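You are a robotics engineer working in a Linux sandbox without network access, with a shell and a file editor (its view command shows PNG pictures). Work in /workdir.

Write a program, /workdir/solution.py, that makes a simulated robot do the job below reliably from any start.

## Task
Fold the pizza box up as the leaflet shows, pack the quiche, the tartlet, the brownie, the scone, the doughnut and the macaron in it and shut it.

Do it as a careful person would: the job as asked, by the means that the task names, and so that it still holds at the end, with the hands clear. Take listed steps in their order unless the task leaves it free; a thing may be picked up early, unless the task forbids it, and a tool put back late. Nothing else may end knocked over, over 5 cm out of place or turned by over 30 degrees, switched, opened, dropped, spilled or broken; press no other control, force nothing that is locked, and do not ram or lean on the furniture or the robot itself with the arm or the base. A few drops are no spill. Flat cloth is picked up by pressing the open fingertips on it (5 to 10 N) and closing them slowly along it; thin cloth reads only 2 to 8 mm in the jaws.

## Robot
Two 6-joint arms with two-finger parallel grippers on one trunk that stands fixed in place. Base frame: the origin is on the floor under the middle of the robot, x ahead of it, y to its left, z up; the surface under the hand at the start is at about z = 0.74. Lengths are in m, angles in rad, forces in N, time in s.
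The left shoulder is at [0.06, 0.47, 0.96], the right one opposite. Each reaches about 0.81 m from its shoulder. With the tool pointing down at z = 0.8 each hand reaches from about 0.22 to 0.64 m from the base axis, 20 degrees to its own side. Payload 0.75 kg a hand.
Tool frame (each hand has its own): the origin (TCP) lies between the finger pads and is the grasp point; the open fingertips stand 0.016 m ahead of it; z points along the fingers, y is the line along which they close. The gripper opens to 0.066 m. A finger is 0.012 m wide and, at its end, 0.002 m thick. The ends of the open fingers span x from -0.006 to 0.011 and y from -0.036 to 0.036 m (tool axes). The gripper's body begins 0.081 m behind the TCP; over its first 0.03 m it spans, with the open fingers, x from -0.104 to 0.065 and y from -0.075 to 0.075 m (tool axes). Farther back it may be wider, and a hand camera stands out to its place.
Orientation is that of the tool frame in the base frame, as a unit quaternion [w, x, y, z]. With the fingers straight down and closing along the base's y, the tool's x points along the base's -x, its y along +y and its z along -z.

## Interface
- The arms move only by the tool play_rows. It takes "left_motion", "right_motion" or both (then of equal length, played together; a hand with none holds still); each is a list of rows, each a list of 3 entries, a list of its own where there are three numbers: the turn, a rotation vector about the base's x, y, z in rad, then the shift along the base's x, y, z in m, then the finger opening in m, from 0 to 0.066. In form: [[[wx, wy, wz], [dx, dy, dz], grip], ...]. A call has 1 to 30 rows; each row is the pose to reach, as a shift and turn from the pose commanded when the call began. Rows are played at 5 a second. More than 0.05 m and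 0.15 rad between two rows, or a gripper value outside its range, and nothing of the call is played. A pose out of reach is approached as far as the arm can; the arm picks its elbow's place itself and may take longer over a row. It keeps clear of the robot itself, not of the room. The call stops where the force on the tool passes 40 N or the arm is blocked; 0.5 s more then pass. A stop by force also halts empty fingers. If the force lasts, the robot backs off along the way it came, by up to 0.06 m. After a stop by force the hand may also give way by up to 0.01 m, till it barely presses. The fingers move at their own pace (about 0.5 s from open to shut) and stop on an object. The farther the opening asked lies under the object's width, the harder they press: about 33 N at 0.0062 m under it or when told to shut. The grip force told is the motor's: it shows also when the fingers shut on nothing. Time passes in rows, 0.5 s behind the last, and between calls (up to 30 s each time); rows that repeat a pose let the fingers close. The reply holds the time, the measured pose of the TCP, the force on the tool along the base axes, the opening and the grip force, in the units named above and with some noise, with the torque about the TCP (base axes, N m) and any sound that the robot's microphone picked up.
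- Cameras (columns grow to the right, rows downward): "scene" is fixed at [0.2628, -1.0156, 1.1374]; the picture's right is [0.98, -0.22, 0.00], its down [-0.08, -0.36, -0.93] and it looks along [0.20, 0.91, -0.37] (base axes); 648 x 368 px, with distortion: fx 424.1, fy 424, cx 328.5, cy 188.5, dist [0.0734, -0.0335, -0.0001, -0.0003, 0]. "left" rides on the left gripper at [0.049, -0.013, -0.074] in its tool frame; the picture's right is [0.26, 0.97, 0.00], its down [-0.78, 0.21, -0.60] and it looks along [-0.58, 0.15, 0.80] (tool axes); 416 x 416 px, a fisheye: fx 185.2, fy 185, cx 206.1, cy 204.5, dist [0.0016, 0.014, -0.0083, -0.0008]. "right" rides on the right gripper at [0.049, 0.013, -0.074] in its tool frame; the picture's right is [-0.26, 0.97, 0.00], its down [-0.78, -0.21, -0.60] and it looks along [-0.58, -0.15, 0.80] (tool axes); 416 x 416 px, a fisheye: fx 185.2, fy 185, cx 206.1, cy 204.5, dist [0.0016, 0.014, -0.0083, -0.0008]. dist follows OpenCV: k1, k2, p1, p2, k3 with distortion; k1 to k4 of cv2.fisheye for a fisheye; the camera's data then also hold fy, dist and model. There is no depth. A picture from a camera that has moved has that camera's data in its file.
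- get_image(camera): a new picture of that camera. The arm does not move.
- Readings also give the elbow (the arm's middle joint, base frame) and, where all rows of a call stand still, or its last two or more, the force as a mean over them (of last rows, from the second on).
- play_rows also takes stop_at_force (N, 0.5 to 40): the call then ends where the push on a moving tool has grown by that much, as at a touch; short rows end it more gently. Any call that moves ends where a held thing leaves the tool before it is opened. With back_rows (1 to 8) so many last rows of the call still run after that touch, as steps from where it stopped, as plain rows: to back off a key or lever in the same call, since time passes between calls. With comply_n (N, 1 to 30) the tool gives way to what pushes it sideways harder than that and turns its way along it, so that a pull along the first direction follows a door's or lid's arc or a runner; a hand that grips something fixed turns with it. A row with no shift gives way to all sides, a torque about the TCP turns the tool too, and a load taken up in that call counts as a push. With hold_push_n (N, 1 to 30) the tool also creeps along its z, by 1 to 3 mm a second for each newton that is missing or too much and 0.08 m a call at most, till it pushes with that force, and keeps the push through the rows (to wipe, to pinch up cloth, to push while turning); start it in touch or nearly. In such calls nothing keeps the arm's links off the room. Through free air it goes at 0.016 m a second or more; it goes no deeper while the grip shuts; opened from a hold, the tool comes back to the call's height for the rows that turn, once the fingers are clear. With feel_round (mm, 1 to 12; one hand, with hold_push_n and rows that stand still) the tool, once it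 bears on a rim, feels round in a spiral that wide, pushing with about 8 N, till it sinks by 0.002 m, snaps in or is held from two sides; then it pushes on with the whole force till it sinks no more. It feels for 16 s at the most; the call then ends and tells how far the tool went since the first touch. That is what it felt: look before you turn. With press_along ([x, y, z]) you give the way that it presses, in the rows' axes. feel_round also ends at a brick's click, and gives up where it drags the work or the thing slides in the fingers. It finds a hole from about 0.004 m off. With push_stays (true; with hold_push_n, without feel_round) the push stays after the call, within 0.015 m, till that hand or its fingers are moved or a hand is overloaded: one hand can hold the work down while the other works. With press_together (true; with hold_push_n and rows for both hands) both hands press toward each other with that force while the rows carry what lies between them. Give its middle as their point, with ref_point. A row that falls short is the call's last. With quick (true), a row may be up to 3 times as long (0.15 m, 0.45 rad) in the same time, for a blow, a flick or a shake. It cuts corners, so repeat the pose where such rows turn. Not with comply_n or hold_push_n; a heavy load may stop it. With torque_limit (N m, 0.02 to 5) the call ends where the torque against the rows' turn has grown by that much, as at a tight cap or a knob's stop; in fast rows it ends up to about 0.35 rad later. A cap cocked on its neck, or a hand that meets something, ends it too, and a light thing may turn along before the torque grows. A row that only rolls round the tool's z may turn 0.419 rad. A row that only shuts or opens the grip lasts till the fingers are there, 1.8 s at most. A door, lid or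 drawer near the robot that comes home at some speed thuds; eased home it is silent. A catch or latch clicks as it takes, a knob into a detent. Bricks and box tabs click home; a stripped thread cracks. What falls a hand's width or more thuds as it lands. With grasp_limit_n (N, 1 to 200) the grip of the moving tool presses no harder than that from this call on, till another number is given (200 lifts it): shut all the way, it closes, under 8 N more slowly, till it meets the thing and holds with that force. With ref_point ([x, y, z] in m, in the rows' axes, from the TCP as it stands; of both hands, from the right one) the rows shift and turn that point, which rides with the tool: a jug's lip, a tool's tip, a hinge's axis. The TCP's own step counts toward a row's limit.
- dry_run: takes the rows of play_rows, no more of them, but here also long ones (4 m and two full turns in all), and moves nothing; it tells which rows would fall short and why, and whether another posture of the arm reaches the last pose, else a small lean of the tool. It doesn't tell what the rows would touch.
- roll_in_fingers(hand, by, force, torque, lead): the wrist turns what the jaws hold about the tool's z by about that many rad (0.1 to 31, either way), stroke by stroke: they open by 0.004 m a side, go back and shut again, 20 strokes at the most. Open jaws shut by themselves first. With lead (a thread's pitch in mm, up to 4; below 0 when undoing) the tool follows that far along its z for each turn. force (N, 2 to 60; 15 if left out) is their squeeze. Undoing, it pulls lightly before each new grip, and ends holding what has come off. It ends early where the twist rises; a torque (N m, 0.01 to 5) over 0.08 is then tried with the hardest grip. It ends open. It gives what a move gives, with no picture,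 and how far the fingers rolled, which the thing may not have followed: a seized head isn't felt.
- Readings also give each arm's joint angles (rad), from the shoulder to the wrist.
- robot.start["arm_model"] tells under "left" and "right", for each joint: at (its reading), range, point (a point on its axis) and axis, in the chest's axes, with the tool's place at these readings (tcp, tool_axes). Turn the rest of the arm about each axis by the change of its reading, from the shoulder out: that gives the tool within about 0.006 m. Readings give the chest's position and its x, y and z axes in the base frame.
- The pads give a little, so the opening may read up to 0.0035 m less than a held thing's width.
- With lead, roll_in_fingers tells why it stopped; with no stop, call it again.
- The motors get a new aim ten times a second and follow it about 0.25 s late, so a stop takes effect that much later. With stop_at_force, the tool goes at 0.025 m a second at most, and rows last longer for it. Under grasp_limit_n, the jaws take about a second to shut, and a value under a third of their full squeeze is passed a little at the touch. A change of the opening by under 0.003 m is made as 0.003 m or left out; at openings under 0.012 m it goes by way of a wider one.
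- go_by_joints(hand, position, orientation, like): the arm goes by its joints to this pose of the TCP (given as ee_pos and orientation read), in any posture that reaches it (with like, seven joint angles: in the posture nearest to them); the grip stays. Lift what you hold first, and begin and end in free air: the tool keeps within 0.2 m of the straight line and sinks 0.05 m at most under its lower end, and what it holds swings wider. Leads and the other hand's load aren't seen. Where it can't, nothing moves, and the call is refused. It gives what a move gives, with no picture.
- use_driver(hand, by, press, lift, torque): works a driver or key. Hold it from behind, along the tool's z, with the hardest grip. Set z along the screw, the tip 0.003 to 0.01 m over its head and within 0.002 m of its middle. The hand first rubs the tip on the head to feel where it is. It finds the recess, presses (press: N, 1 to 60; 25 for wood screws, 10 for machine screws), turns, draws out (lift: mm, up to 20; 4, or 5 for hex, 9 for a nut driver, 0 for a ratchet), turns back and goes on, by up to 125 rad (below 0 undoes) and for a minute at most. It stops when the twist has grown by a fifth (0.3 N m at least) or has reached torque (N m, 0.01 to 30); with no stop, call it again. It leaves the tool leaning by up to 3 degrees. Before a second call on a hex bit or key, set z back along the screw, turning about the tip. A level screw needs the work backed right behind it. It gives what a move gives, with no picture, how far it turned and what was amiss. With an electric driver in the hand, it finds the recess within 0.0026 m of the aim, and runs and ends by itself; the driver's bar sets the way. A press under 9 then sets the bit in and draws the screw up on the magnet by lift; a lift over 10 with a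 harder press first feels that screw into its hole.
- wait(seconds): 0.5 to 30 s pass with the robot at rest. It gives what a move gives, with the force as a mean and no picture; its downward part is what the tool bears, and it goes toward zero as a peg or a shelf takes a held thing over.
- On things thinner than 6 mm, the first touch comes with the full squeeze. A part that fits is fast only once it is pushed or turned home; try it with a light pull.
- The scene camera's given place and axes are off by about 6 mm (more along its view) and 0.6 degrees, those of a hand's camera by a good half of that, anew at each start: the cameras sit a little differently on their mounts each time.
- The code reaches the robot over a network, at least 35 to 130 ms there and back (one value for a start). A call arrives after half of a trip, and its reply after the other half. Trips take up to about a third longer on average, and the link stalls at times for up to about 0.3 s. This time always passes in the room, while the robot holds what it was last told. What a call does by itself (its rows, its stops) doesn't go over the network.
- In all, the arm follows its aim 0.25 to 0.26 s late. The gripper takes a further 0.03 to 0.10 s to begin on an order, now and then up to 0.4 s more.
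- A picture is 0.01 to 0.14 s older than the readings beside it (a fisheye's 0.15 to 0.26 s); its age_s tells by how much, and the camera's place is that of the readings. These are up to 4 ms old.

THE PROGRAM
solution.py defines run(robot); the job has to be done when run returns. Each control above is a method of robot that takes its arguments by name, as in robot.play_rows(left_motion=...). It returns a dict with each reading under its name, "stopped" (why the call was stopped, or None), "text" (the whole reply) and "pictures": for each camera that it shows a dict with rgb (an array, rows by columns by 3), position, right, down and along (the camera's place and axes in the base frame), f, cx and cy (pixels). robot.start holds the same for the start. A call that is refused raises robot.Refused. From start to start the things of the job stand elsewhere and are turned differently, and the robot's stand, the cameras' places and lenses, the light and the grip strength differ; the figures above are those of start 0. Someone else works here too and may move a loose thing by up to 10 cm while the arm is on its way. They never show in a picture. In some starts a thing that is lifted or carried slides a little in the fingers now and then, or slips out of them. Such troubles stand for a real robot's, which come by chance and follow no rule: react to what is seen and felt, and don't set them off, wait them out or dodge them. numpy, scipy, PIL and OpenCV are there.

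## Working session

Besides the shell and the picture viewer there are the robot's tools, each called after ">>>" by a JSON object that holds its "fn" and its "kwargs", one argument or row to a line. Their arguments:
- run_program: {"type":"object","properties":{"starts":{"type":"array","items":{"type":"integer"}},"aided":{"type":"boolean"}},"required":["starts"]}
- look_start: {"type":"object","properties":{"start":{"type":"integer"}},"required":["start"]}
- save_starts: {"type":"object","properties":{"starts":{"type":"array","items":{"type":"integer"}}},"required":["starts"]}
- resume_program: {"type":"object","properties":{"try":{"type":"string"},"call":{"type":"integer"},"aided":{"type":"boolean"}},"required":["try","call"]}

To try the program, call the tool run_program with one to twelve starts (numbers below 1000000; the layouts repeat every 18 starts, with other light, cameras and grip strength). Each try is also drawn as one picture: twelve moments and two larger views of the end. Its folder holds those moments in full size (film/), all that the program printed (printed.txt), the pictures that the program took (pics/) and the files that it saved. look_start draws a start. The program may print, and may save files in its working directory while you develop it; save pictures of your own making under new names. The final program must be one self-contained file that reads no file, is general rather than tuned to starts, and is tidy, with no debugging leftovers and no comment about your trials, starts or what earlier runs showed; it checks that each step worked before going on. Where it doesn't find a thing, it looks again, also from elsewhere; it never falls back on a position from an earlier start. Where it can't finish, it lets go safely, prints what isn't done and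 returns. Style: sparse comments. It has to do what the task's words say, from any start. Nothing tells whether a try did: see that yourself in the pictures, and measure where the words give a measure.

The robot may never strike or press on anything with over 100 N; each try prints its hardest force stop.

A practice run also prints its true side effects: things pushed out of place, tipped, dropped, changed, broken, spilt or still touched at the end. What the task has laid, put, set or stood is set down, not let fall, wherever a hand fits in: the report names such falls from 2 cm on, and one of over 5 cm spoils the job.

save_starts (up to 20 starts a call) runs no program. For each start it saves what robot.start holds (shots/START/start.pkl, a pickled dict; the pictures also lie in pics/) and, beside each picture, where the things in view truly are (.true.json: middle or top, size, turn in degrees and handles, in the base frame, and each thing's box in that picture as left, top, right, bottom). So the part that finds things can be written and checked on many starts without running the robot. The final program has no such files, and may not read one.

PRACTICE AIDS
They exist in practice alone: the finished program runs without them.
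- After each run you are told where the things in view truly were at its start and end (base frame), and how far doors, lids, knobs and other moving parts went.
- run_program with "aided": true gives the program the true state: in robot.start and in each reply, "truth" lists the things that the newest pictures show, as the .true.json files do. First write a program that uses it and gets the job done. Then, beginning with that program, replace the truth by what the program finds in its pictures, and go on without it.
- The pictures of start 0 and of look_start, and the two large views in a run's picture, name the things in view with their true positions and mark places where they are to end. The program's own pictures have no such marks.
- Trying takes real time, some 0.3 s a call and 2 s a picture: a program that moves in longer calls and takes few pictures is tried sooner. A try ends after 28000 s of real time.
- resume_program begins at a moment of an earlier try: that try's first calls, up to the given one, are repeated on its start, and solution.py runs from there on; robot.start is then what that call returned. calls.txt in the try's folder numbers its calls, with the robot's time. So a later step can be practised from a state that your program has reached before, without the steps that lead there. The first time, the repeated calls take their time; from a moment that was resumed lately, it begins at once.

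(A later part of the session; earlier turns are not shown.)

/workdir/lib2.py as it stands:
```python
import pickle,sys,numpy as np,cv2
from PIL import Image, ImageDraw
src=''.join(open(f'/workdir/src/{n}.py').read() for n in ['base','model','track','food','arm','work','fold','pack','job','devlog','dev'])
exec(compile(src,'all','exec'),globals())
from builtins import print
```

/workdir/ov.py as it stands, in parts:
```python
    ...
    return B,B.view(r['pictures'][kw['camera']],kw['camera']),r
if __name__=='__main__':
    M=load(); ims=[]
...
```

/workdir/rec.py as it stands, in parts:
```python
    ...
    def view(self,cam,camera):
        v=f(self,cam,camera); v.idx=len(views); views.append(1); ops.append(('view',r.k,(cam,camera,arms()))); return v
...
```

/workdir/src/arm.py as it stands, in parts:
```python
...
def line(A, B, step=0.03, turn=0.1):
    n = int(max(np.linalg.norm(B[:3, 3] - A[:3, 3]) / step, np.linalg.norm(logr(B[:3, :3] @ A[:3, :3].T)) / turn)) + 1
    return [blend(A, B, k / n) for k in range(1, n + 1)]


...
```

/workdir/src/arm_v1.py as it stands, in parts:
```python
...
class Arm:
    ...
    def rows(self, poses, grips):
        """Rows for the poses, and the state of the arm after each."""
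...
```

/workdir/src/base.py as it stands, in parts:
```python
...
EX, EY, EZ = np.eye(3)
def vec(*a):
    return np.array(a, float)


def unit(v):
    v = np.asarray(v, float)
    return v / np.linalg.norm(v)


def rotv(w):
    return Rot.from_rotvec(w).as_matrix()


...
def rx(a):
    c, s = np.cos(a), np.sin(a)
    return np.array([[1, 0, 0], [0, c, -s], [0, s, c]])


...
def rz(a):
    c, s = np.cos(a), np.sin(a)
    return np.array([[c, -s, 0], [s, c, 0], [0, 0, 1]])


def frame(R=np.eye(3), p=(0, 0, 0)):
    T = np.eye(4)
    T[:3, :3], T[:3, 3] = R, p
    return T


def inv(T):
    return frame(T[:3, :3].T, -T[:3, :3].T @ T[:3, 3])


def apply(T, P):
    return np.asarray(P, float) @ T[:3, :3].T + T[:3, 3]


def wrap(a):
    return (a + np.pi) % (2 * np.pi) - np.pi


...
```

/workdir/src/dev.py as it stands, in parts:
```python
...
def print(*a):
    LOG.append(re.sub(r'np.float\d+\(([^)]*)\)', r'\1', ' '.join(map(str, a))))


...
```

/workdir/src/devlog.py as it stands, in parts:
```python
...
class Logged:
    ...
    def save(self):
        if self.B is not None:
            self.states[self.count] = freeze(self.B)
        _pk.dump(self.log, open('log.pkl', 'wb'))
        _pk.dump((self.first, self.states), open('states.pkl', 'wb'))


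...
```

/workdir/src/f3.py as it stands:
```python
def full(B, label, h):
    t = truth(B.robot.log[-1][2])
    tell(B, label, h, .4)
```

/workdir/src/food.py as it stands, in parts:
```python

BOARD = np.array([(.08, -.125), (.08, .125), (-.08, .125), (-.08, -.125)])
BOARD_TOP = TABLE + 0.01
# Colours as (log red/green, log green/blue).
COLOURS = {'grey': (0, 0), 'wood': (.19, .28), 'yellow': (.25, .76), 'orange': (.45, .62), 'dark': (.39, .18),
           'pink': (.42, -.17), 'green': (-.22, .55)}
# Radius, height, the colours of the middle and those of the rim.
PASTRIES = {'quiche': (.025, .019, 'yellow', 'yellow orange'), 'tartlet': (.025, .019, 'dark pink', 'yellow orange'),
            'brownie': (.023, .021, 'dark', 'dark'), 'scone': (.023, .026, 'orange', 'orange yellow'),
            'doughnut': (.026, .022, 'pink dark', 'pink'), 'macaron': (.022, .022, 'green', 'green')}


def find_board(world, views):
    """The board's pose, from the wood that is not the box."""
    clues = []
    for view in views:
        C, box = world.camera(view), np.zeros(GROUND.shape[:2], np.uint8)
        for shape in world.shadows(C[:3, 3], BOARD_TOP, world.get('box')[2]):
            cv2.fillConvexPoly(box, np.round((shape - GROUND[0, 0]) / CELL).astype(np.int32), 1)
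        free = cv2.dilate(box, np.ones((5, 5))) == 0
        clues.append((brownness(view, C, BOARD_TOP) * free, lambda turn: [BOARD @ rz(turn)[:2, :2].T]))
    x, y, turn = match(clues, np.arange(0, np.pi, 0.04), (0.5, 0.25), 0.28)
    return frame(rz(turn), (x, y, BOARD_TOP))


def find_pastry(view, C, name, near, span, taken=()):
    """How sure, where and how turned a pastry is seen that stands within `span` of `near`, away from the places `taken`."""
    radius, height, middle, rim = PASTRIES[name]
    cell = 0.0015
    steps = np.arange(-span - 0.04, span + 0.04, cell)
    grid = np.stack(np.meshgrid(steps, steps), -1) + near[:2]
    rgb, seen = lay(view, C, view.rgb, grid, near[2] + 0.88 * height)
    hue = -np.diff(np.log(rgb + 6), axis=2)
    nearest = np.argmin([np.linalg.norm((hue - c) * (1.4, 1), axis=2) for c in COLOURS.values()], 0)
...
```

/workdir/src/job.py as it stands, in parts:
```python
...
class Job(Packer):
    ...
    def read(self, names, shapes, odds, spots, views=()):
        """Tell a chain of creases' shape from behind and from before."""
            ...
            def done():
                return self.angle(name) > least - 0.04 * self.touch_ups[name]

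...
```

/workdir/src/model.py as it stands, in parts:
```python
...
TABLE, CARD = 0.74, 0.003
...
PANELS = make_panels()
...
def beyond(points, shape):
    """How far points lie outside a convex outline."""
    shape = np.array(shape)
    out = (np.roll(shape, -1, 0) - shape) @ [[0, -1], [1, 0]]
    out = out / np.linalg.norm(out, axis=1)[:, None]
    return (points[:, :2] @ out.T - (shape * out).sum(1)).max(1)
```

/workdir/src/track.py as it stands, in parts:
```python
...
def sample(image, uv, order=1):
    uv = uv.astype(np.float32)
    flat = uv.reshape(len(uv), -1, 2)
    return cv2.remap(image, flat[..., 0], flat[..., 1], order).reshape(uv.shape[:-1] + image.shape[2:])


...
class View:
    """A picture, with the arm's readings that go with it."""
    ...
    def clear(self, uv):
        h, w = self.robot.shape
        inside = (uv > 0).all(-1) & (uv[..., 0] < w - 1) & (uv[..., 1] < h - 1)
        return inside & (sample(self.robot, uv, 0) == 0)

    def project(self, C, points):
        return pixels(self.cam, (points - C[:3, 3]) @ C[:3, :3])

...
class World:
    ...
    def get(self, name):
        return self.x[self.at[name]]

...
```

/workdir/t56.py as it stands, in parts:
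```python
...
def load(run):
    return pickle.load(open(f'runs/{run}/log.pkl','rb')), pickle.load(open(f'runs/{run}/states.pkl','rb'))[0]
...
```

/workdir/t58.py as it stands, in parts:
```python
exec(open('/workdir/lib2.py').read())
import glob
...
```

View /workdir/v/a.png

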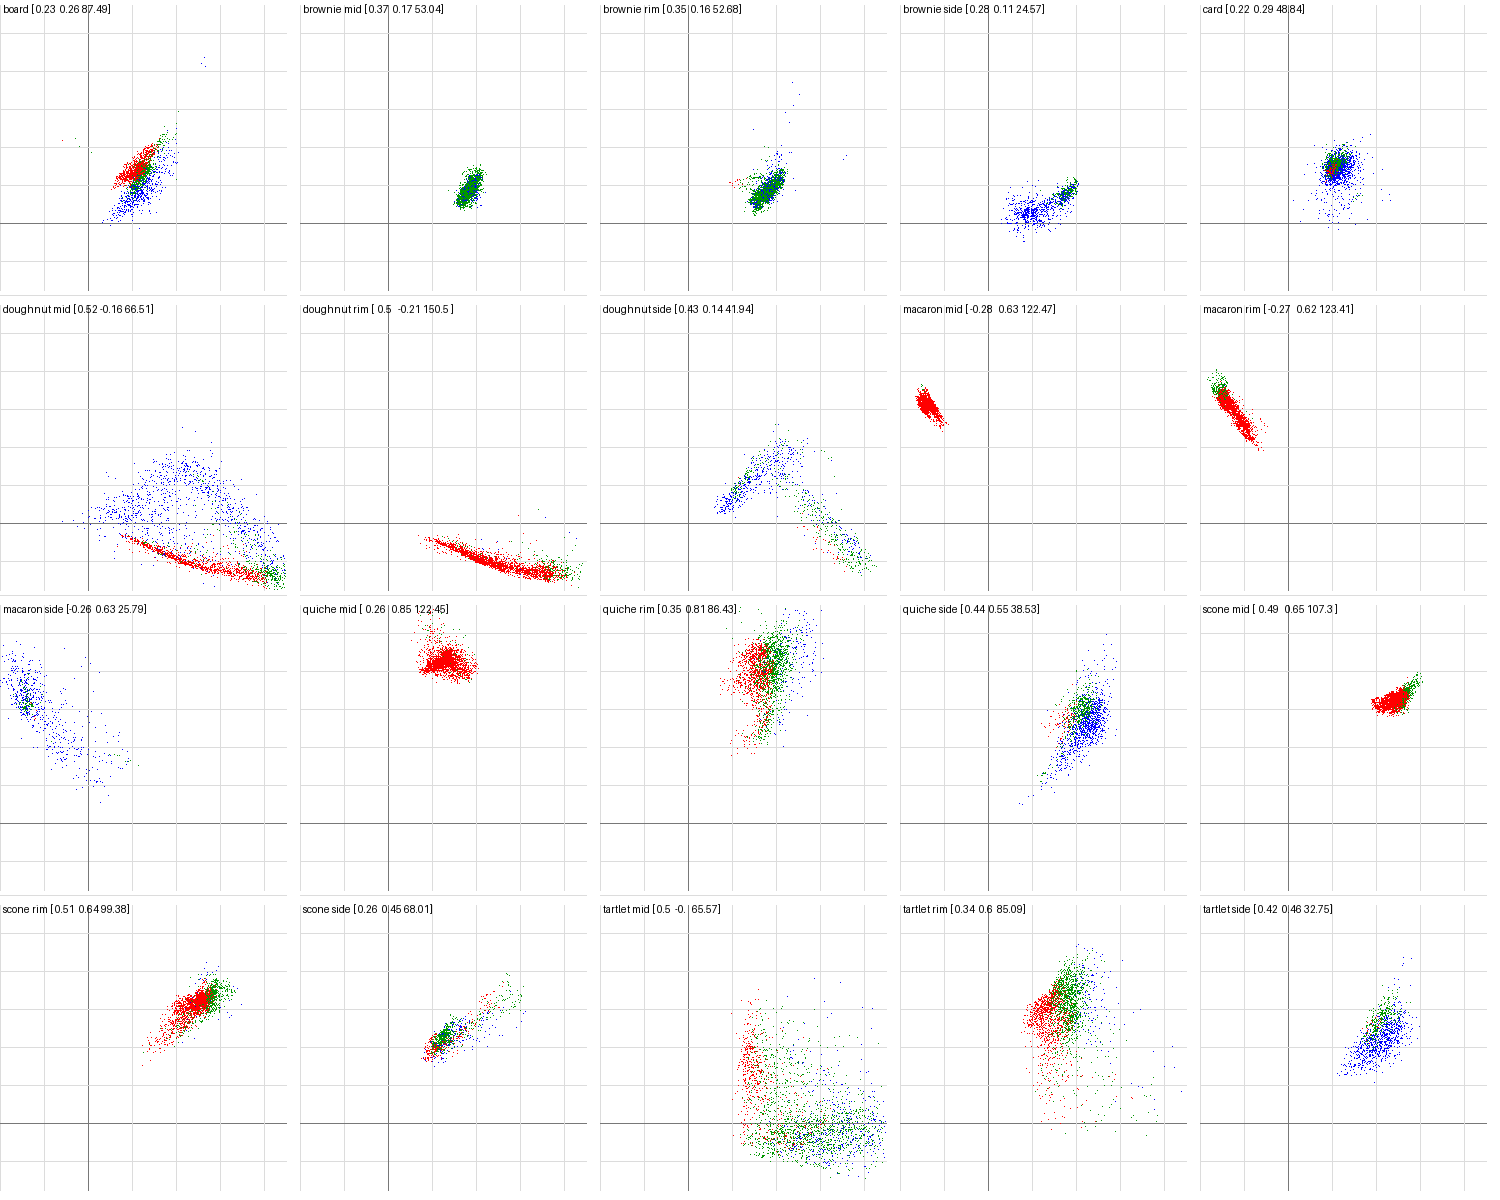

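```bash
cd /workdir && for f in food pack job work; do cp src/$f.py src/${f}_v8.py; done; cat > src/food2.py <<'EOF'


# Hues as (log red/green, log green/blue).
HUES = {'grey': [(0, 0)], 'wood': [(.13, .2), (.2, .28), (.28, .36), (.18, .1)], 'cream': [(.1, .33), (.18, .4), (.26, .47)],
        'crust': [(.32, .56), (.42, .47), (.41, .6)], 'yellow': [(.26, .84), (.3, .7)], 'orange': [(.5, .65)],
        'dark': [(.37, .17), (.3, .08)], 'pink': [(.35, -.15), (.65, -.2)], 'green': [(-.25, .6)]}
CRUST = 'crust orange'
# Radius, height, roundness, and the colours of the top's middle, its rim, the side and the underside.
BAKES = {'quiche': (.025, .019, .1, 'yellow', 'yellow ' + CRUST, CRUST, CRUST),
         'tartlet': (.025, .019, .1, 'dark pink', 'yellow dark pink ' + CRUST, CRUST, CRUST),
         'brownie': (.023, .021, .1, 'dark', 'dark', 'dark', 'dark'),
         'scone': (.023, .026, .3, CRUST, CRUST, 'cream', 'cream'),
         'doughnut': (.026, .022, .7, 'pink dark crust', 'pink', 'pink dark crust', 'cream ' + CRUST),
         'macaron': (.022, .022, .7, 'green', 'green', 'green cream', 'green')}
LIES = [np.eye(3), rx(np.pi)] + [rz(a) @ rx(np.pi / 2) for a in np.arange(8) * np.pi / 4]


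def surface(name):
    """Patches of a pastry's surface: their middles, their areas as outward vectors, and the parts that they belong to."""
    radius, height, roundness = BAKES[name][:3]
    r, a = vec(0, .3, .55, .73, .88, 1), np.linspace(0, 2 * np.pi, 25)
    z, ring = 1 - roundness * r**4, np.c_[np.cos(a), np.sin(a), 0 * a]
    if name == 'brownie':
        ring *= (1, 0.87, 0) / np.abs(ring).max(1, keepdims=True)
    r, z = np.r_[r, 1, 1, r[::-1]], np.r_[z, z[-1] / 3, -z[-1] / 3, -z[::-1]]
    P = radius * r[:, None, None] * ring + height / 2 * z[:, None, None] * EZ
    a, b, c, d = [k.reshape(-1, 3) for k in (P[:-1, :-1], P[1:, :-1], P[1:, 1:], P[:-1, 1:])]
    return (a + b + c + d) / 4, np.cross(c - a, d - b) / 2, np.repeat([0, 1, 2, 3], [48, 72, 72, 120])


def clues(view, C, name, others):
    """For each part of a pastry, how much each pixel looks like it, from -1 to 1; 0 where that can't be told."""
    hue = -np.diff(np.log(view.rgb + 6), axis=2)
    off = {n: np.min([np.hypot(1.3 * (hue[..., 0] - a), hue[..., 1] - b) for a, b in hues], 0) for n, hues in HUES.items()}

    def like(colours):
        own, rest = [np.min([d for n, d in off.items() if (n in colours) == k], 0) for k in (True, False)]
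        return np.clip((rest - own) / 0.05, -1, 1)

    told = (view.robot == 0) * np.clip(view.bright / 20 - 0.5, 0, 1)
    for other, T in others.items():
        there = np.zeros_like(view.robot)
        cv2.fillConvexPoly(there, cv2.convexHull(view.project(C, apply(T, 1.15 * surface(other)[0])).astype(np.int32)), 1)
        told[(there > 0) & (like(' '.join(BAKES[other][3:])) > 0)] = 0
    return cv2.GaussianBlur(np.dstack([like(colours) * told for colours in BAKES[name][3:]]).astype(np.float32), (0, 0), 1.5)


def fit_pastry(view, C, name, near, span, floor, others, lies=LIES):
    """How surely and in what pose a pastry is seen within `span` of `near`, beside the `others`."""
    (points, areas, part), looks = surface(name), clues(view, C, name, others)
    chance = np.random.default_rng(0)

    def rate(places, turns, every=1):
        """For places (x, y, height over the floor) and turns: a score, the share that fits, and the middles."""
        P, A = [k[::every] @ turns.transpose(0, 2, 1) for k in (points, areas)]
        middles = np.c_[places[:, :2], floor(places) + np.abs(places[:, 2]) - P[..., 2].min(1)]
        P = P + middles[:, None]
        to = C[:3, 3] - P
        shown = every * (A * to).sum(2).clip(0) / np.linalg.norm(to, axis=2)**3
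        met = (shown * sample(looks, view.project(C, P.reshape(-1, 3)).reshape(len(P), -1, 2))[:, np.arange(P.shape[1]), part[::every]]).sum(1)
        size = np.pi * BAKES[name][0]**2 / ((C[:3, 3] - np.c_[places[:, :2], floor(places) + 0.02])**2).sum(1)
        up = turns[:, 2, 2]
        odd = 15 * np.abs(places[:, 2]) + 0.2 * np.abs(up) * np.sqrt((1 - up**2).clip(0)) + 0.08 * (up < 0.5)
        return met / size - odd, met / shown.sum(1), middles

    steps = np.arange(-span, span + 0.004, 0.008)
    grid = np.array(list(product(near[0] + steps, near[1] + steps, [0])))
    rough = [rate(grid, R[None], 5)[0] for R in lies]
    found = []
    for k in np.argsort([-scores.max() for scores in rough])[:4]:
        place, R = grid[rough[k].argmax()], lies[k]
        for spread in np.geomspace(1, 0.08, 9):
            places = place + spread * chance.normal(0, (0.007, 0.007, 0.004), (150, 3))
            turns = rotv(spread * chance.normal(0, (0.3, 0.3, 0.5), (150, 3))) @ R
            best = np.argsort(-rate(places, turns)[0])[:12]
            place, R = places[best].mean(0), Rot.from_matrix(turns[best]).mean().as_matrix()
        score, share, middle = [k[0] for k in rate(place[None], R[None])]
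        found.append((score, share, frame(R, middle)))
    return max(found, key=lambda k: k[0])
EOF
cat > t59.py <<'EOF'
# offline test of the pose finder: t59.py pattern [odd]
exec(open('/workdir/lib2.py').read()); exec(open('/workdir/src/food2.py').read())
import glob,time
def floor_of(e):
    def floor(p):
        z=np.full(len(p),TABLE)
        for T,shape,h in ((e['box'],PANELS['base'][3],TABLE+CARD),(e['board'],BOARD,BOARD_TOP)):
            z[beyond(apply(inv(T),p),shape)<0]=h
        return z
    return floor
def draw(v,C,name,T,label):
    P,A,part=surface(name); Q=apply(T,P); vis=((A@T[:3,:3].T)*(C[:3,3]-Q)).sum(1)>0
    uv=v.project(C,Q); c=v.project(C,T[None,:3,3])[0]; R=max(30,np.ptp(uv,axis=0).max()*0.95); k=100/R
    M=np.array([[k,0,100-k*c[0]],[0,k,100-k*c[1]]]); im=cv2.warpAffine(np.ascontiguousarray((255*(v.cam['rgb']/255)**0.75).astype(np.uint8)),M,(200,200))
    q=uv*k+M[:,2]
    cv2.polylines(im,[cv2.convexHull(q.astype(np.int32))],True,(0,255,255),1)
    top=v.project(C,apply(T,[(0,0,BAKES[name][1]/2),(0,0,0.03)]))*k+M[:,2]; cv2.line(im,*[tuple(map(int,t)) for t in top],(0,0,255),1)
    cv2.putText(im,label,(2,11),0,0.36,(255,255,0),1); return im
ims=[]; rows=[]; t0=time.time(); last=None; mode=sys.argv[2] if len(sys.argv)>2 else 'all'; done={}
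for f in sorted(glob.glob(f'v/food/{sys.argv[1]}*.pkl')):
    for e in pickle.load(open(f,'rb')):
        v=View(e['cam'],'left'); v.robot=e['robot']; C=e['C']
        for name,t in e['truth'].items():
            c=np.array(t['centre']); uv=v.project(C,c[None]); dist=np.linalg.norm(C[:3,3]-c)
            if not v.clear(uv)[0] or dist>0.27 or unit(C[:3,3]-c)[2]<0.6: continue
            if mode=='odd' and t['tilt']<10: continue
            if mode!='odd' and name not in e['seen']: continue
            key=(name,*np.round(c*200),*np.round(C[:3,3]*40))
            if key in done: continue
            done[key]=1
            off=vec(-.004,.008,0)
            others={n:frame(rx(np.radians(o['tilt'])),o['centre']+off) for n,o in e['truth'].items() if n!=name}
            score,share,T=fit_pastry(v,C,name,c+off,0.12 if dist>0.17 else 0.024,floor_of(e),others)
            tilt=np.degrees(np.arccos(T[2,2].clip(-1,1))); tt=t['tilt']
            if name in ('macaron','brownie'): tilt,tt=min(tilt,180-tilt),min(tt,180-tt)
            err=(T[:3,3]-c)*1e3; old=e['seen'].get(name)
            d=(T[:3,3]-old[1])[:2]*1e3 if old and old[0]>0.7 else vec(np.nan,np.nan)
            rows.append((name,dist,score,share,*err,tilt-tt,*d))
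            bad=np.hypot(*(err[:2]-off[:2]*1e3))>14 or abs(tilt-tt)>15 or abs(err[2])>6 or share<0.5
            if bad or mode=='odd':
                ims.append(draw(v,C,name,T,f"{e['run'][-3:]}@{e['call']} {share:.2f} t{tilt:.0f}/{tt} z{err[2]:.0f} e{np.hypot(*err[:2]):.0f}"))
print(len(rows),'fits',(time.time()-t0)/len(rows),'s each',len(ims),'shown')
for n in BAKES:
    x=np.array([r[1:] for r in rows if r[0]==n])
    if len(x): print(f'{n:9s}',len(x),'share min/med %.2f %.2f'%(x[:,2].min(),np.median(x[:,2])),'z %.1f±%.1f'%(x[:,5].mean(),x[:,5].std()),'tilt %.1f max %.0f'%(np.abs(x[:,6]).mean(),np.abs(x[:,6]).max()),'vs old',np.nanmean(x[:,7:],0).round(1),np.nanstd(x[:,7:],0).round(1))
ims=ims[:48]
if ims:
    ims+=[ims[0]*0]*(-len(ims)%8)
    Image.fromarray(np.vstack([np.hstack(ims[i:i+8]) for i in range(0,len(ims),8)])).save('v/a.png')
EOF
python3 t59.py '1[13]' odd 2>&1 | grep -v Warn
```

```text
  if len(x): print(f'{n:9s}',len(x),'share min/med %.2f %.2f'%(x[:,2].min(),np.median(x[:,2])),'z %.1f±%.1f'%(x[:,5].mean(),x[:,5].std()),'tilt %.1f max %.0f'%(np.abs(x[:,6]).mean(),np.abs(x[:,6]).max()),'vs old',np.nanmean(x[:,7:],0).round(1),np.nanstd(x[:,7:],0).round(1))
  var = nanvar(a, axis=axis, dtype=dtype, out=out, ddof=ddof,
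59 fits 0.28599497827432924 s each 59 shown
quiche    6 share min/med 0.41 0.64 z -6.9±7.1 tilt 37.7 max 88 vs old [nan nan] [nan nan]
tartlet   21 share min/med 0.19 0.54 z -5.3±5.5 tilt 18.4 max 89 vs old [nan nan] [nan nan]
brownie   8 share min/med 0.20 0.41 z -5.8±5.2 tilt 56.3 max 90 vs old [-4.8 -1.1] [0. 0.]
scone     6 share min/med 0.58 0.72 z -1.5±3.0 tilt 1.0 max 5 vs old [nan nan] [nan nan]
doughnut  3 share min/med 0.83 0.86 z -2.0±3.6 tilt 13.2 max 25 vs old [-4.3  3.2] [3.4 2.3]
macaron   15 share min/med 0.17 0.65 z -3.9±4.5 tilt 32.5 max 89 vs old [ 3.5 -0.8] [0.4 0.6]
```

View /workdir/v/a.png

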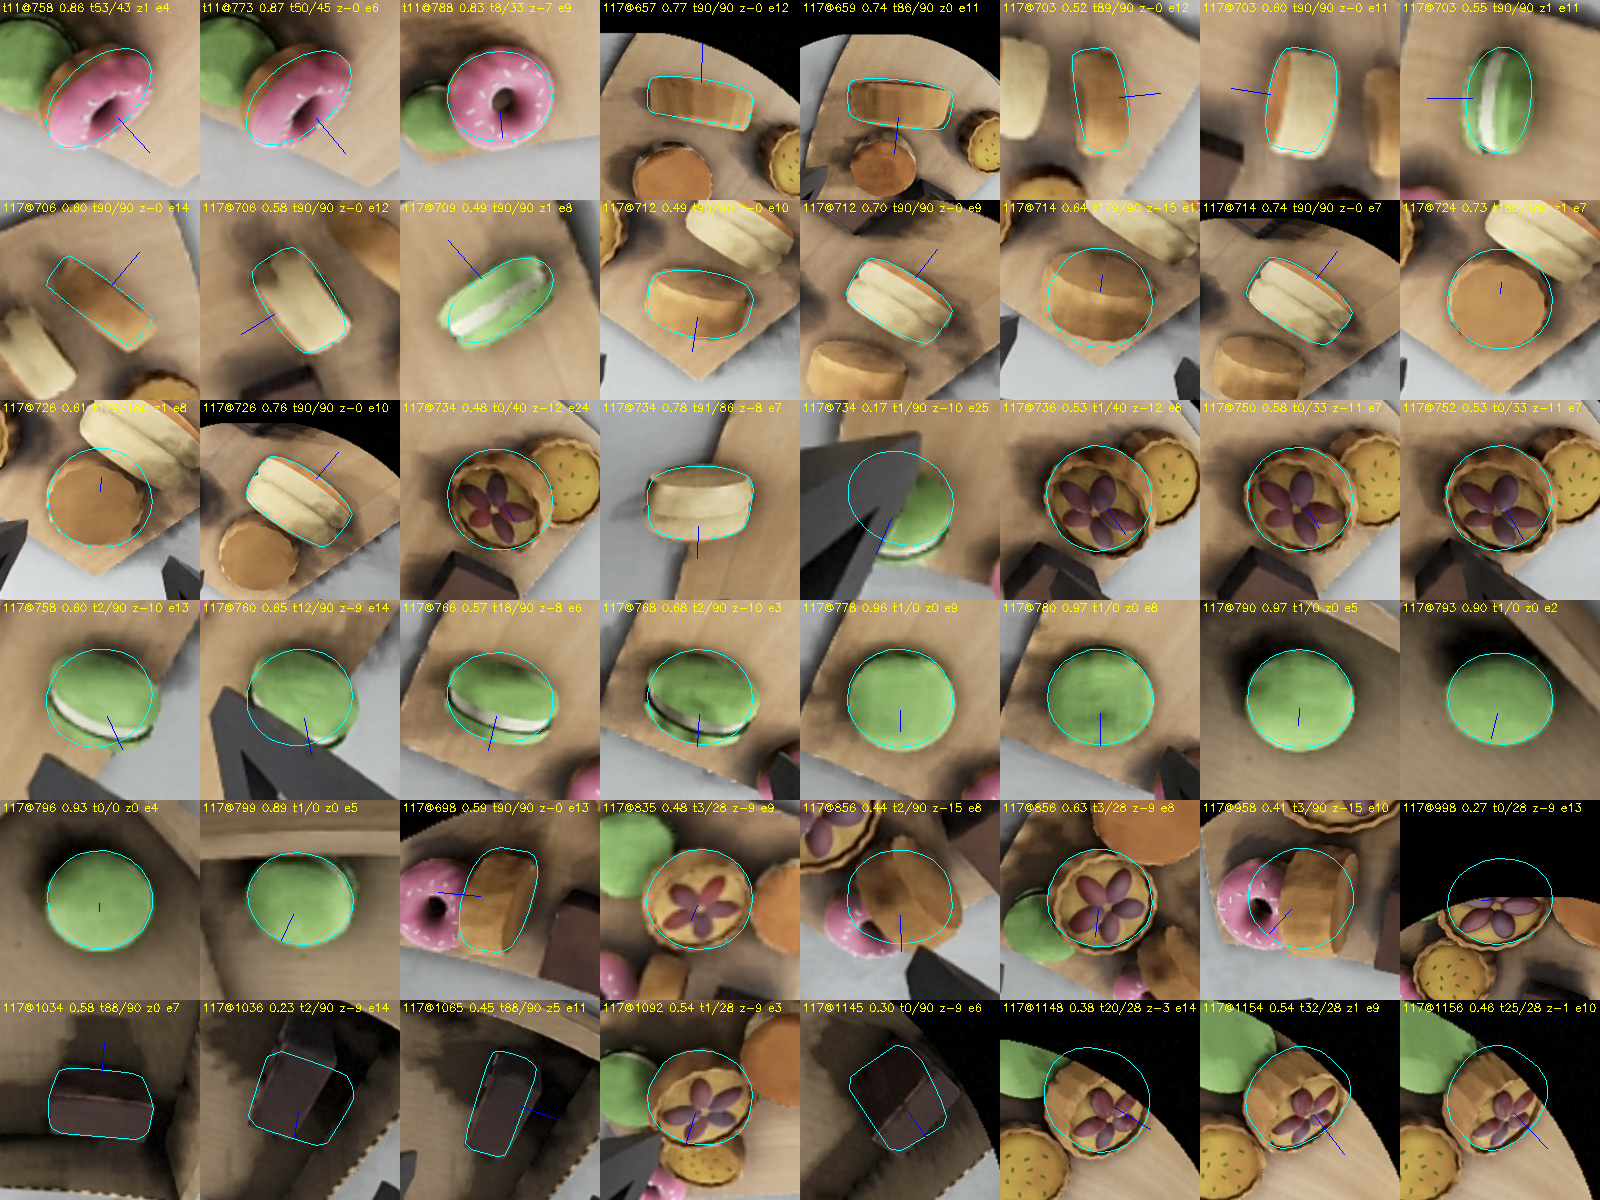

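```bash
cd /workdir && python3 - <<'EOF'
s=open('src/food_v8.py').read()
board=s[s.index('def find_board'):s.index('def find_pastry')]
open('src/food.py','w').write('''

BOARD = np.array([(.08, -.125), (.08, .125), (-.08, .125), (-.08, -.125)])
BOARD_TOP = TABLE + 0.01
# Hues as (log red/green, log green/blue).
HUES = {'grey': [(0, 0)], 'wood': [(.13, .2), (.2, .28), (.28, .36), (.18, .1)], 'cream': [(.1, .33), (.18, .4), (.26, .47)],
        'crust': [(.3, .53), (.42, .47), (.37, .58)], 'yellow': [(.26, .84), (.28, .7)], 'orange': [(.45, .63), (.55, .67)],
        'dark': [(.37, .17), (.28, .05)], 'pink': [(.35, -.15), (.65, -.2)], 'green': [(-.25, .6)]}
# Radius, height, roundness, and the hues of the top's middle, its rim, the shoulder, the waist and the underside.
PASTRIES = {'quiche': (.025, .019, .1, 'yellow/yellow crust orange/crust orange/crust orange/crust orange'),
            'tartlet': (.025, .019, .1, 'dark pink/dark pink yellow crust orange/crust orange/crust orange/crust orange'),
            'brownie': (.023, .021, .1, 'dark/dark/dark/dark/dark'),
            'scone': (.023, .026, .3, 'orange/crust orange/cream/cream/cream'),
            'doughnut': (.026, .022, .6, 'pink dark crust/pink/pink dark/dark crust orange/crust orange'),
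            'macaron': (.022, .022, .45, 'green/green/green/grey cream/green')}
LIES = [np.eye(3), rx(np.pi)] + [rz(a) @ rx(np.pi / 2) for a in np.arange(8) * np.pi / 4]


'''+board+'''def surface(name):
    """Patches of a pastry's surface: their middles, their areas as outward vectors, and the parts that they belong to."""
    radius, height, roundness, _ = PASTRIES[name]
    r, a = vec(0, .3, .55, .73, .88, 1), np.linspace(0, 2 * np.pi, 25)
    z, ring = 1 - roundness * r**4, np.c_[np.cos(a), np.sin(a), 0 * a]
    if name == 'brownie':
        ring *= (1, 0.87, 0) / np.abs(ring).max(1, keepdims=True)
    r, z = np.r_[r, 1, 1, r[::-1]], np.r_[z, z[-1] / 3, -z[-1] / 3, -z[::-1]]
    P = radius * r[:, None, None] * ring + height / 2 * z[:, None, None] * EZ
    a, b, c, d = [k.reshape(-1, 3) for k in (P[:-1, :-1], P[1:, :-1], P[1:, 1:], P[:-1, 1:])]
    return (a + b + c + d) / 4, np.cross(c - a, d - b) / 2, np.repeat(range(5), [48, 72, 24, 24, 144])


def depth(name, R):
    """How far a pastry that is turned so reaches under its middle."""
    return -(surface(name)[0] @ R[..., 2, :].T).min(0)


def likeness(view, C, name, others):
    """How much each pixel looks like each part of a pastry, from -1 to 1; 0 where that can't be told."""
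    hue = -np.diff(np.log(view.rgb + 6), axis=2)
    off = {n: np.min([np.hypot(1.3 * (hue[..., 0] - a), hue[..., 1] - b) for a, b in hues], 0) for n, hues in HUES.items()}

    def like(hues):
        own, rest = [np.min([d for n, d in off.items() if (n in hues) == wanted], 0) for wanted in (True, False)]
        return np.clip((rest - own) / 0.04, -1, 1)

    told = (view.robot == 0) * np.clip(view.bright / 15 - 0.5, 0, 1)
    for other, T in others.items():
        there = np.zeros_like(view.robot)
        cv2.fillConvexPoly(there, cv2.convexHull(view.project(C, apply(T, 1.15 * surface(other)[0])).astype(np.int32)), 1)
        told[(there > 0) & (like(PASTRIES[other][3]) > 0)] = 0
    parts = np.dstack([like(hues) * told for hues in PASTRIES[name][3].split('/')])
    return cv2.GaussianBlur(parts.astype(np.float32), (0, 0), 1.5)


def find_pastry(name, sights, near, span, floor, others, tumbled=False):
    """How surely and in what pose the `sights` show a pastry within `span` of the pose `near`, beside the `others`.

    Unless it may have `tumbled`, it lies as in `near`, and as high over the floor.
    """
    (points, areas, part), chance = surface(name), np.random.default_rng(0)
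    looks = [likeness(view, C, name, others) for view, C in sights]

    def rate(places, turns, every=1):
        """Scores, the shares that fit and the middles, for places (x, y, height over the floor) and turns."""
        P, A = [k[::every] @ turns.transpose(0, 2, 1) for k in (points, every * areas)]
        middles = np.c_[places[:, :2], floor(places) + np.abs(places[:, 2]) + depth(name, turns)]
        P, met, whole = P + middles[:, None], 0, 0
        for (view, C), look in zip(sights, looks):
            to, reach = C[:3, 3] - P, C[:3, 3] - np.c_[places[:, :2], floor(places) + 0.02]
            shown = (A * to).sum(2).clip(0) / np.linalg.norm(to, axis=2)**3 * (reach**2).sum(1, keepdims=True)
            fits = sample(look, view.project(C, P.reshape(-1, 3)).reshape(len(P), -1, 2))[:, range(P.shape[1]), part[::every]]
            met, whole = met + (shown * fits).sum(1), whole + shown.sum(1)
        odd = 6 * np.abs(places[:, 2]) + 0.03 * (1 - turns[:, 2, 2]) + 0.1 * np.abs(turns[:, 2, 2] * np.hypot(*turns[:, 2, :2].T))
        return met / (len(sights) * np.pi * PASTRIES[name][0]**2) - odd, met / whole, middles

    lies = LIES if tumbled else [near[:3, :3]]
    height = 0 if tumbled else max(0, near[2, 3] - floor(near[None, :3, 3])[0] - depth(name, lies[0]))
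    steps = np.arange(-span, span + 0.004, 0.008)
    grid = np.array(list(product(near[0, 3] + steps, near[1, 3] + steps, [height])))
    rough, found = [rate(grid, R[None], 5)[0] for R in lies], []
    for k in np.argsort([-scores.max() for scores in rough])[:5]:
        place, R = grid[rough[k].argmax()], lies[k]
        for spread in np.geomspace(1, 0.1, 10):
            places = place + spread * chance.normal(0, (0.007, 0.007, 0.005 * tumbled), (150, 3))
            turns = rotv(spread * chance.normal(0, (0.35 * tumbled, 0.35 * tumbled, 0.5), (150, 3))) @ R
            best = np.argsort(-rate(places, turns)[0])[:12]
            place, R = places[best].mean(0), Rot.from_matrix(turns[best]).mean().as_matrix()
        score, share, middle = [k[0] for k in rate(place[None], R[None])]
        either_way = name in ('brownie', 'macaron') and R[2, 2] < 0
        found.append((score, share, frame(R @ rx(np.pi * either_way), middle)))
    return max(found, key=lambda k: k[0])[1:]
''')
EOF
cat > t59.py <<'EOF'
# offline test of the pose finder: t59.py pattern [odd|flat|absent]
exec(open('/workdir/lib2.py').read())
import glob,time,warnings; warnings.simplefilter('ignore')
def floor_of(e):
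    def floor(p):
        z=np.full(len(p),TABLE)
        for T,shape,h in ((e['box'],PANELS['base'][3],TABLE+CARD),(e['board'],BOARD,BOARD_TOP)):
            z[beyond(apply(inv(T),p),shape)<0]=h
        return z
    return floor
def draw(v,C,name,T,label):
    P,A,part=surface(name); Q=apply(T,P)
    uv=v.project(C,Q); c=v.project(C,T[None,:3,3])[0]; R=max(30,np.ptp(uv,axis=0).max()*0.95); k=100/R
    M=np.array([[k,0,100-k*c[0]],[0,k,100-k*c[1]]]); im=cv2.warpAffine(np.ascontiguousarray((255*(v.cam['rgb']/255)**0.75).astype(np.uint8)),M,(200,200))
    q=uv*k+M[:,2]
    cv2.polylines(im,[cv2.convexHull(q.astype(np.int32))],True,(0,255,255),1)
    top=v.project(C,apply(T,[(0,0,PASTRIES[name][1]/2),(0,0,0.03)]))*k+M[:,2]; cv2.line(im,*[tuple(map(int,t)) for t in top],(0,0,255),1)
    cv2.putText(im,label,(2,11),0,0.36,(255,255,0),1); return im
def sheet(ims,n=32):
    ims=ims[:n]
    if ims:
        ims+=[ims[0]*0]*(-len(ims)%8)
        Image.fromarray(np.vstack([np.hstack(ims[i:i+8]) for i in range(0,len(ims),8)])).save('v/a.png')
def view_of(e):
    v=View(e['cam'],'left'); v.robot=e['robot']; return v
if __name__=='__main__':
  ims=[]; rows=[]; t0=time.time(); mode=sys.argv[2]; done={}
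  for f in sorted(glob.glob(f'v/food/{sys.argv[1]}*.pkl')):
    for e in pickle.load(open(f,'rb')):
        v=view_of(e); C=e['C']
        for name,t in e['truth'].items():
            c=np.array(t['centre']); uv=v.project(C,c[None]); dist=np.linalg.norm(C[:3,3]-c)
            if mode=='odd' and (not v.clear(uv)[0] or dist>0.27 or unit(C[:3,3]-c)[2]<0.6 or t['tilt']<10): continue
            if mode!='odd' and (name not in e['seen'] or t['tilt']>5 or e['seen'][name][0]<0.7): continue
            key=(name,*np.round(c*200),*np.round(C[:3,3]*40))
            if key in done: continue
            done[key]=1
            off=vec(-.004,.008,0)
            others={n:frame(rx(np.radians(o['tilt'])),o['centre']+off) for n,o in e['truth'].items() if n!=name and (len(e['seen'])<3 or mode!='flat')}
            if mode=='absent':
                others[name]=frame(p=(*e['seen'][name][1][:2],c[2]))
            share,T=find_pastry(name,[(v,C)],frame(p=(c+off)*(1,1,0)),0.12 if dist>0.2 or mode=='absent' else 0.024,floor_of(e),others,mode=='odd' or len(sys.argv)>3)
            tilt=np.degrees(np.arccos(T[2,2].clip(-1,1))); tt=t['tilt']
            if name in ('macaron','brownie'): tilt,tt=min(tilt,180-tilt),min(tt,180-tt)
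            err=(T[:3,3]-c)*1e3; old=e['seen'].get(name)
            d=(T[:3,3]-old[1])[:2]*1e3 if old and old[0]>0.7 else vec(np.nan,np.nan)
            out=unit((c-C[:3,3])*(1,1,0))[:2]; d=vec(d@out,d[0]*out[1]-d[1]*out[0])
            turn=np.degrees(wrap(4*(np.arctan2(T[1,0],T[0,0])-np.radians(t['yaw']))))/4
            rows.append((name,dist,turn,share,*err,tilt-tt,*d))
            bad=share>0.2 if mode=='absent' else np.hypot(*d)>3.5 or abs(tilt-tt)>15 or abs(err[2])>6 or share<0.55
            if bad or mode=='odd':
                ims.append(draw(v,C,name,T,f"{e['run'][-3:]}@{e['call']} {name[0]} {share:.2f} t{tilt:.0f}/{tt} z{err[2]:.0f} d{np.hypot(*d):.0f}"))
  print(len(rows),'fits',round((time.time()-t0)/len(rows),2),'s each',len(ims),'shown')
  for n in PASTRIES:
    x=np.array([r[1:] for r in rows if r[0]==n])
    if len(x): print(f'{n:9s}',len(x),'share min/med/max %.2f %.2f %.2f'%(x[:,2].min(),np.median(x[:,2]),x[:,2].max()),'z %.1f±%.1f'%(x[:,5].mean(),x[:,5].std()),'tilt %.1f max %.0f'%(np.abs(x[:,6]).mean(),np.abs(x[:,6]).max()),'vs old',np.nanmean(x[:,7:],0).round(1),np.nanstd(x[:,7:],0).round(1),'turn max %.0f'%np.abs(x[:,1]).max() if n=='brownie' else '')
  sheet(ims)
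EOF
python3 t59.py 127 flat
```

```text
209 fits 0.11 s each 34 shown
quiche    39 share min/med/max 0.56 0.83 0.94 z 0.5±0.0 tilt 0.0 max 0 vs old [0.  0.2] [1.7 0.5] 
tartlet   35 share min/med/max 0.42 0.60 0.73 z 0.5±0.0 tilt 0.0 max 0 vs old [-16.5   8.5] [36.  42.4] 
brownie   34 share min/med/max 0.55 0.70 0.90 z 0.5±0.0 tilt 0.0 max 0 vs old [1.3 0.7] [1.7 1.1] turn max 13
scone     32 share min/med/max 0.37 0.70 0.88 z -0.0±0.0 tilt 0.0 max 0 vs old [-1.1  0.2] [1.4 0.6] 
doughnut  34 share min/med/max 0.44 0.81 0.91 z -0.0±0.0 tilt 0.0 max 0 vs old [1.7 0.2] [2.3 0.6] 
macaron   35 share min/med/max 0.58 0.85 0.94 z -0.0±0.0 tilt 0.0 max 0 vs old [-0.   0.2] [0.8 0.5] 
```

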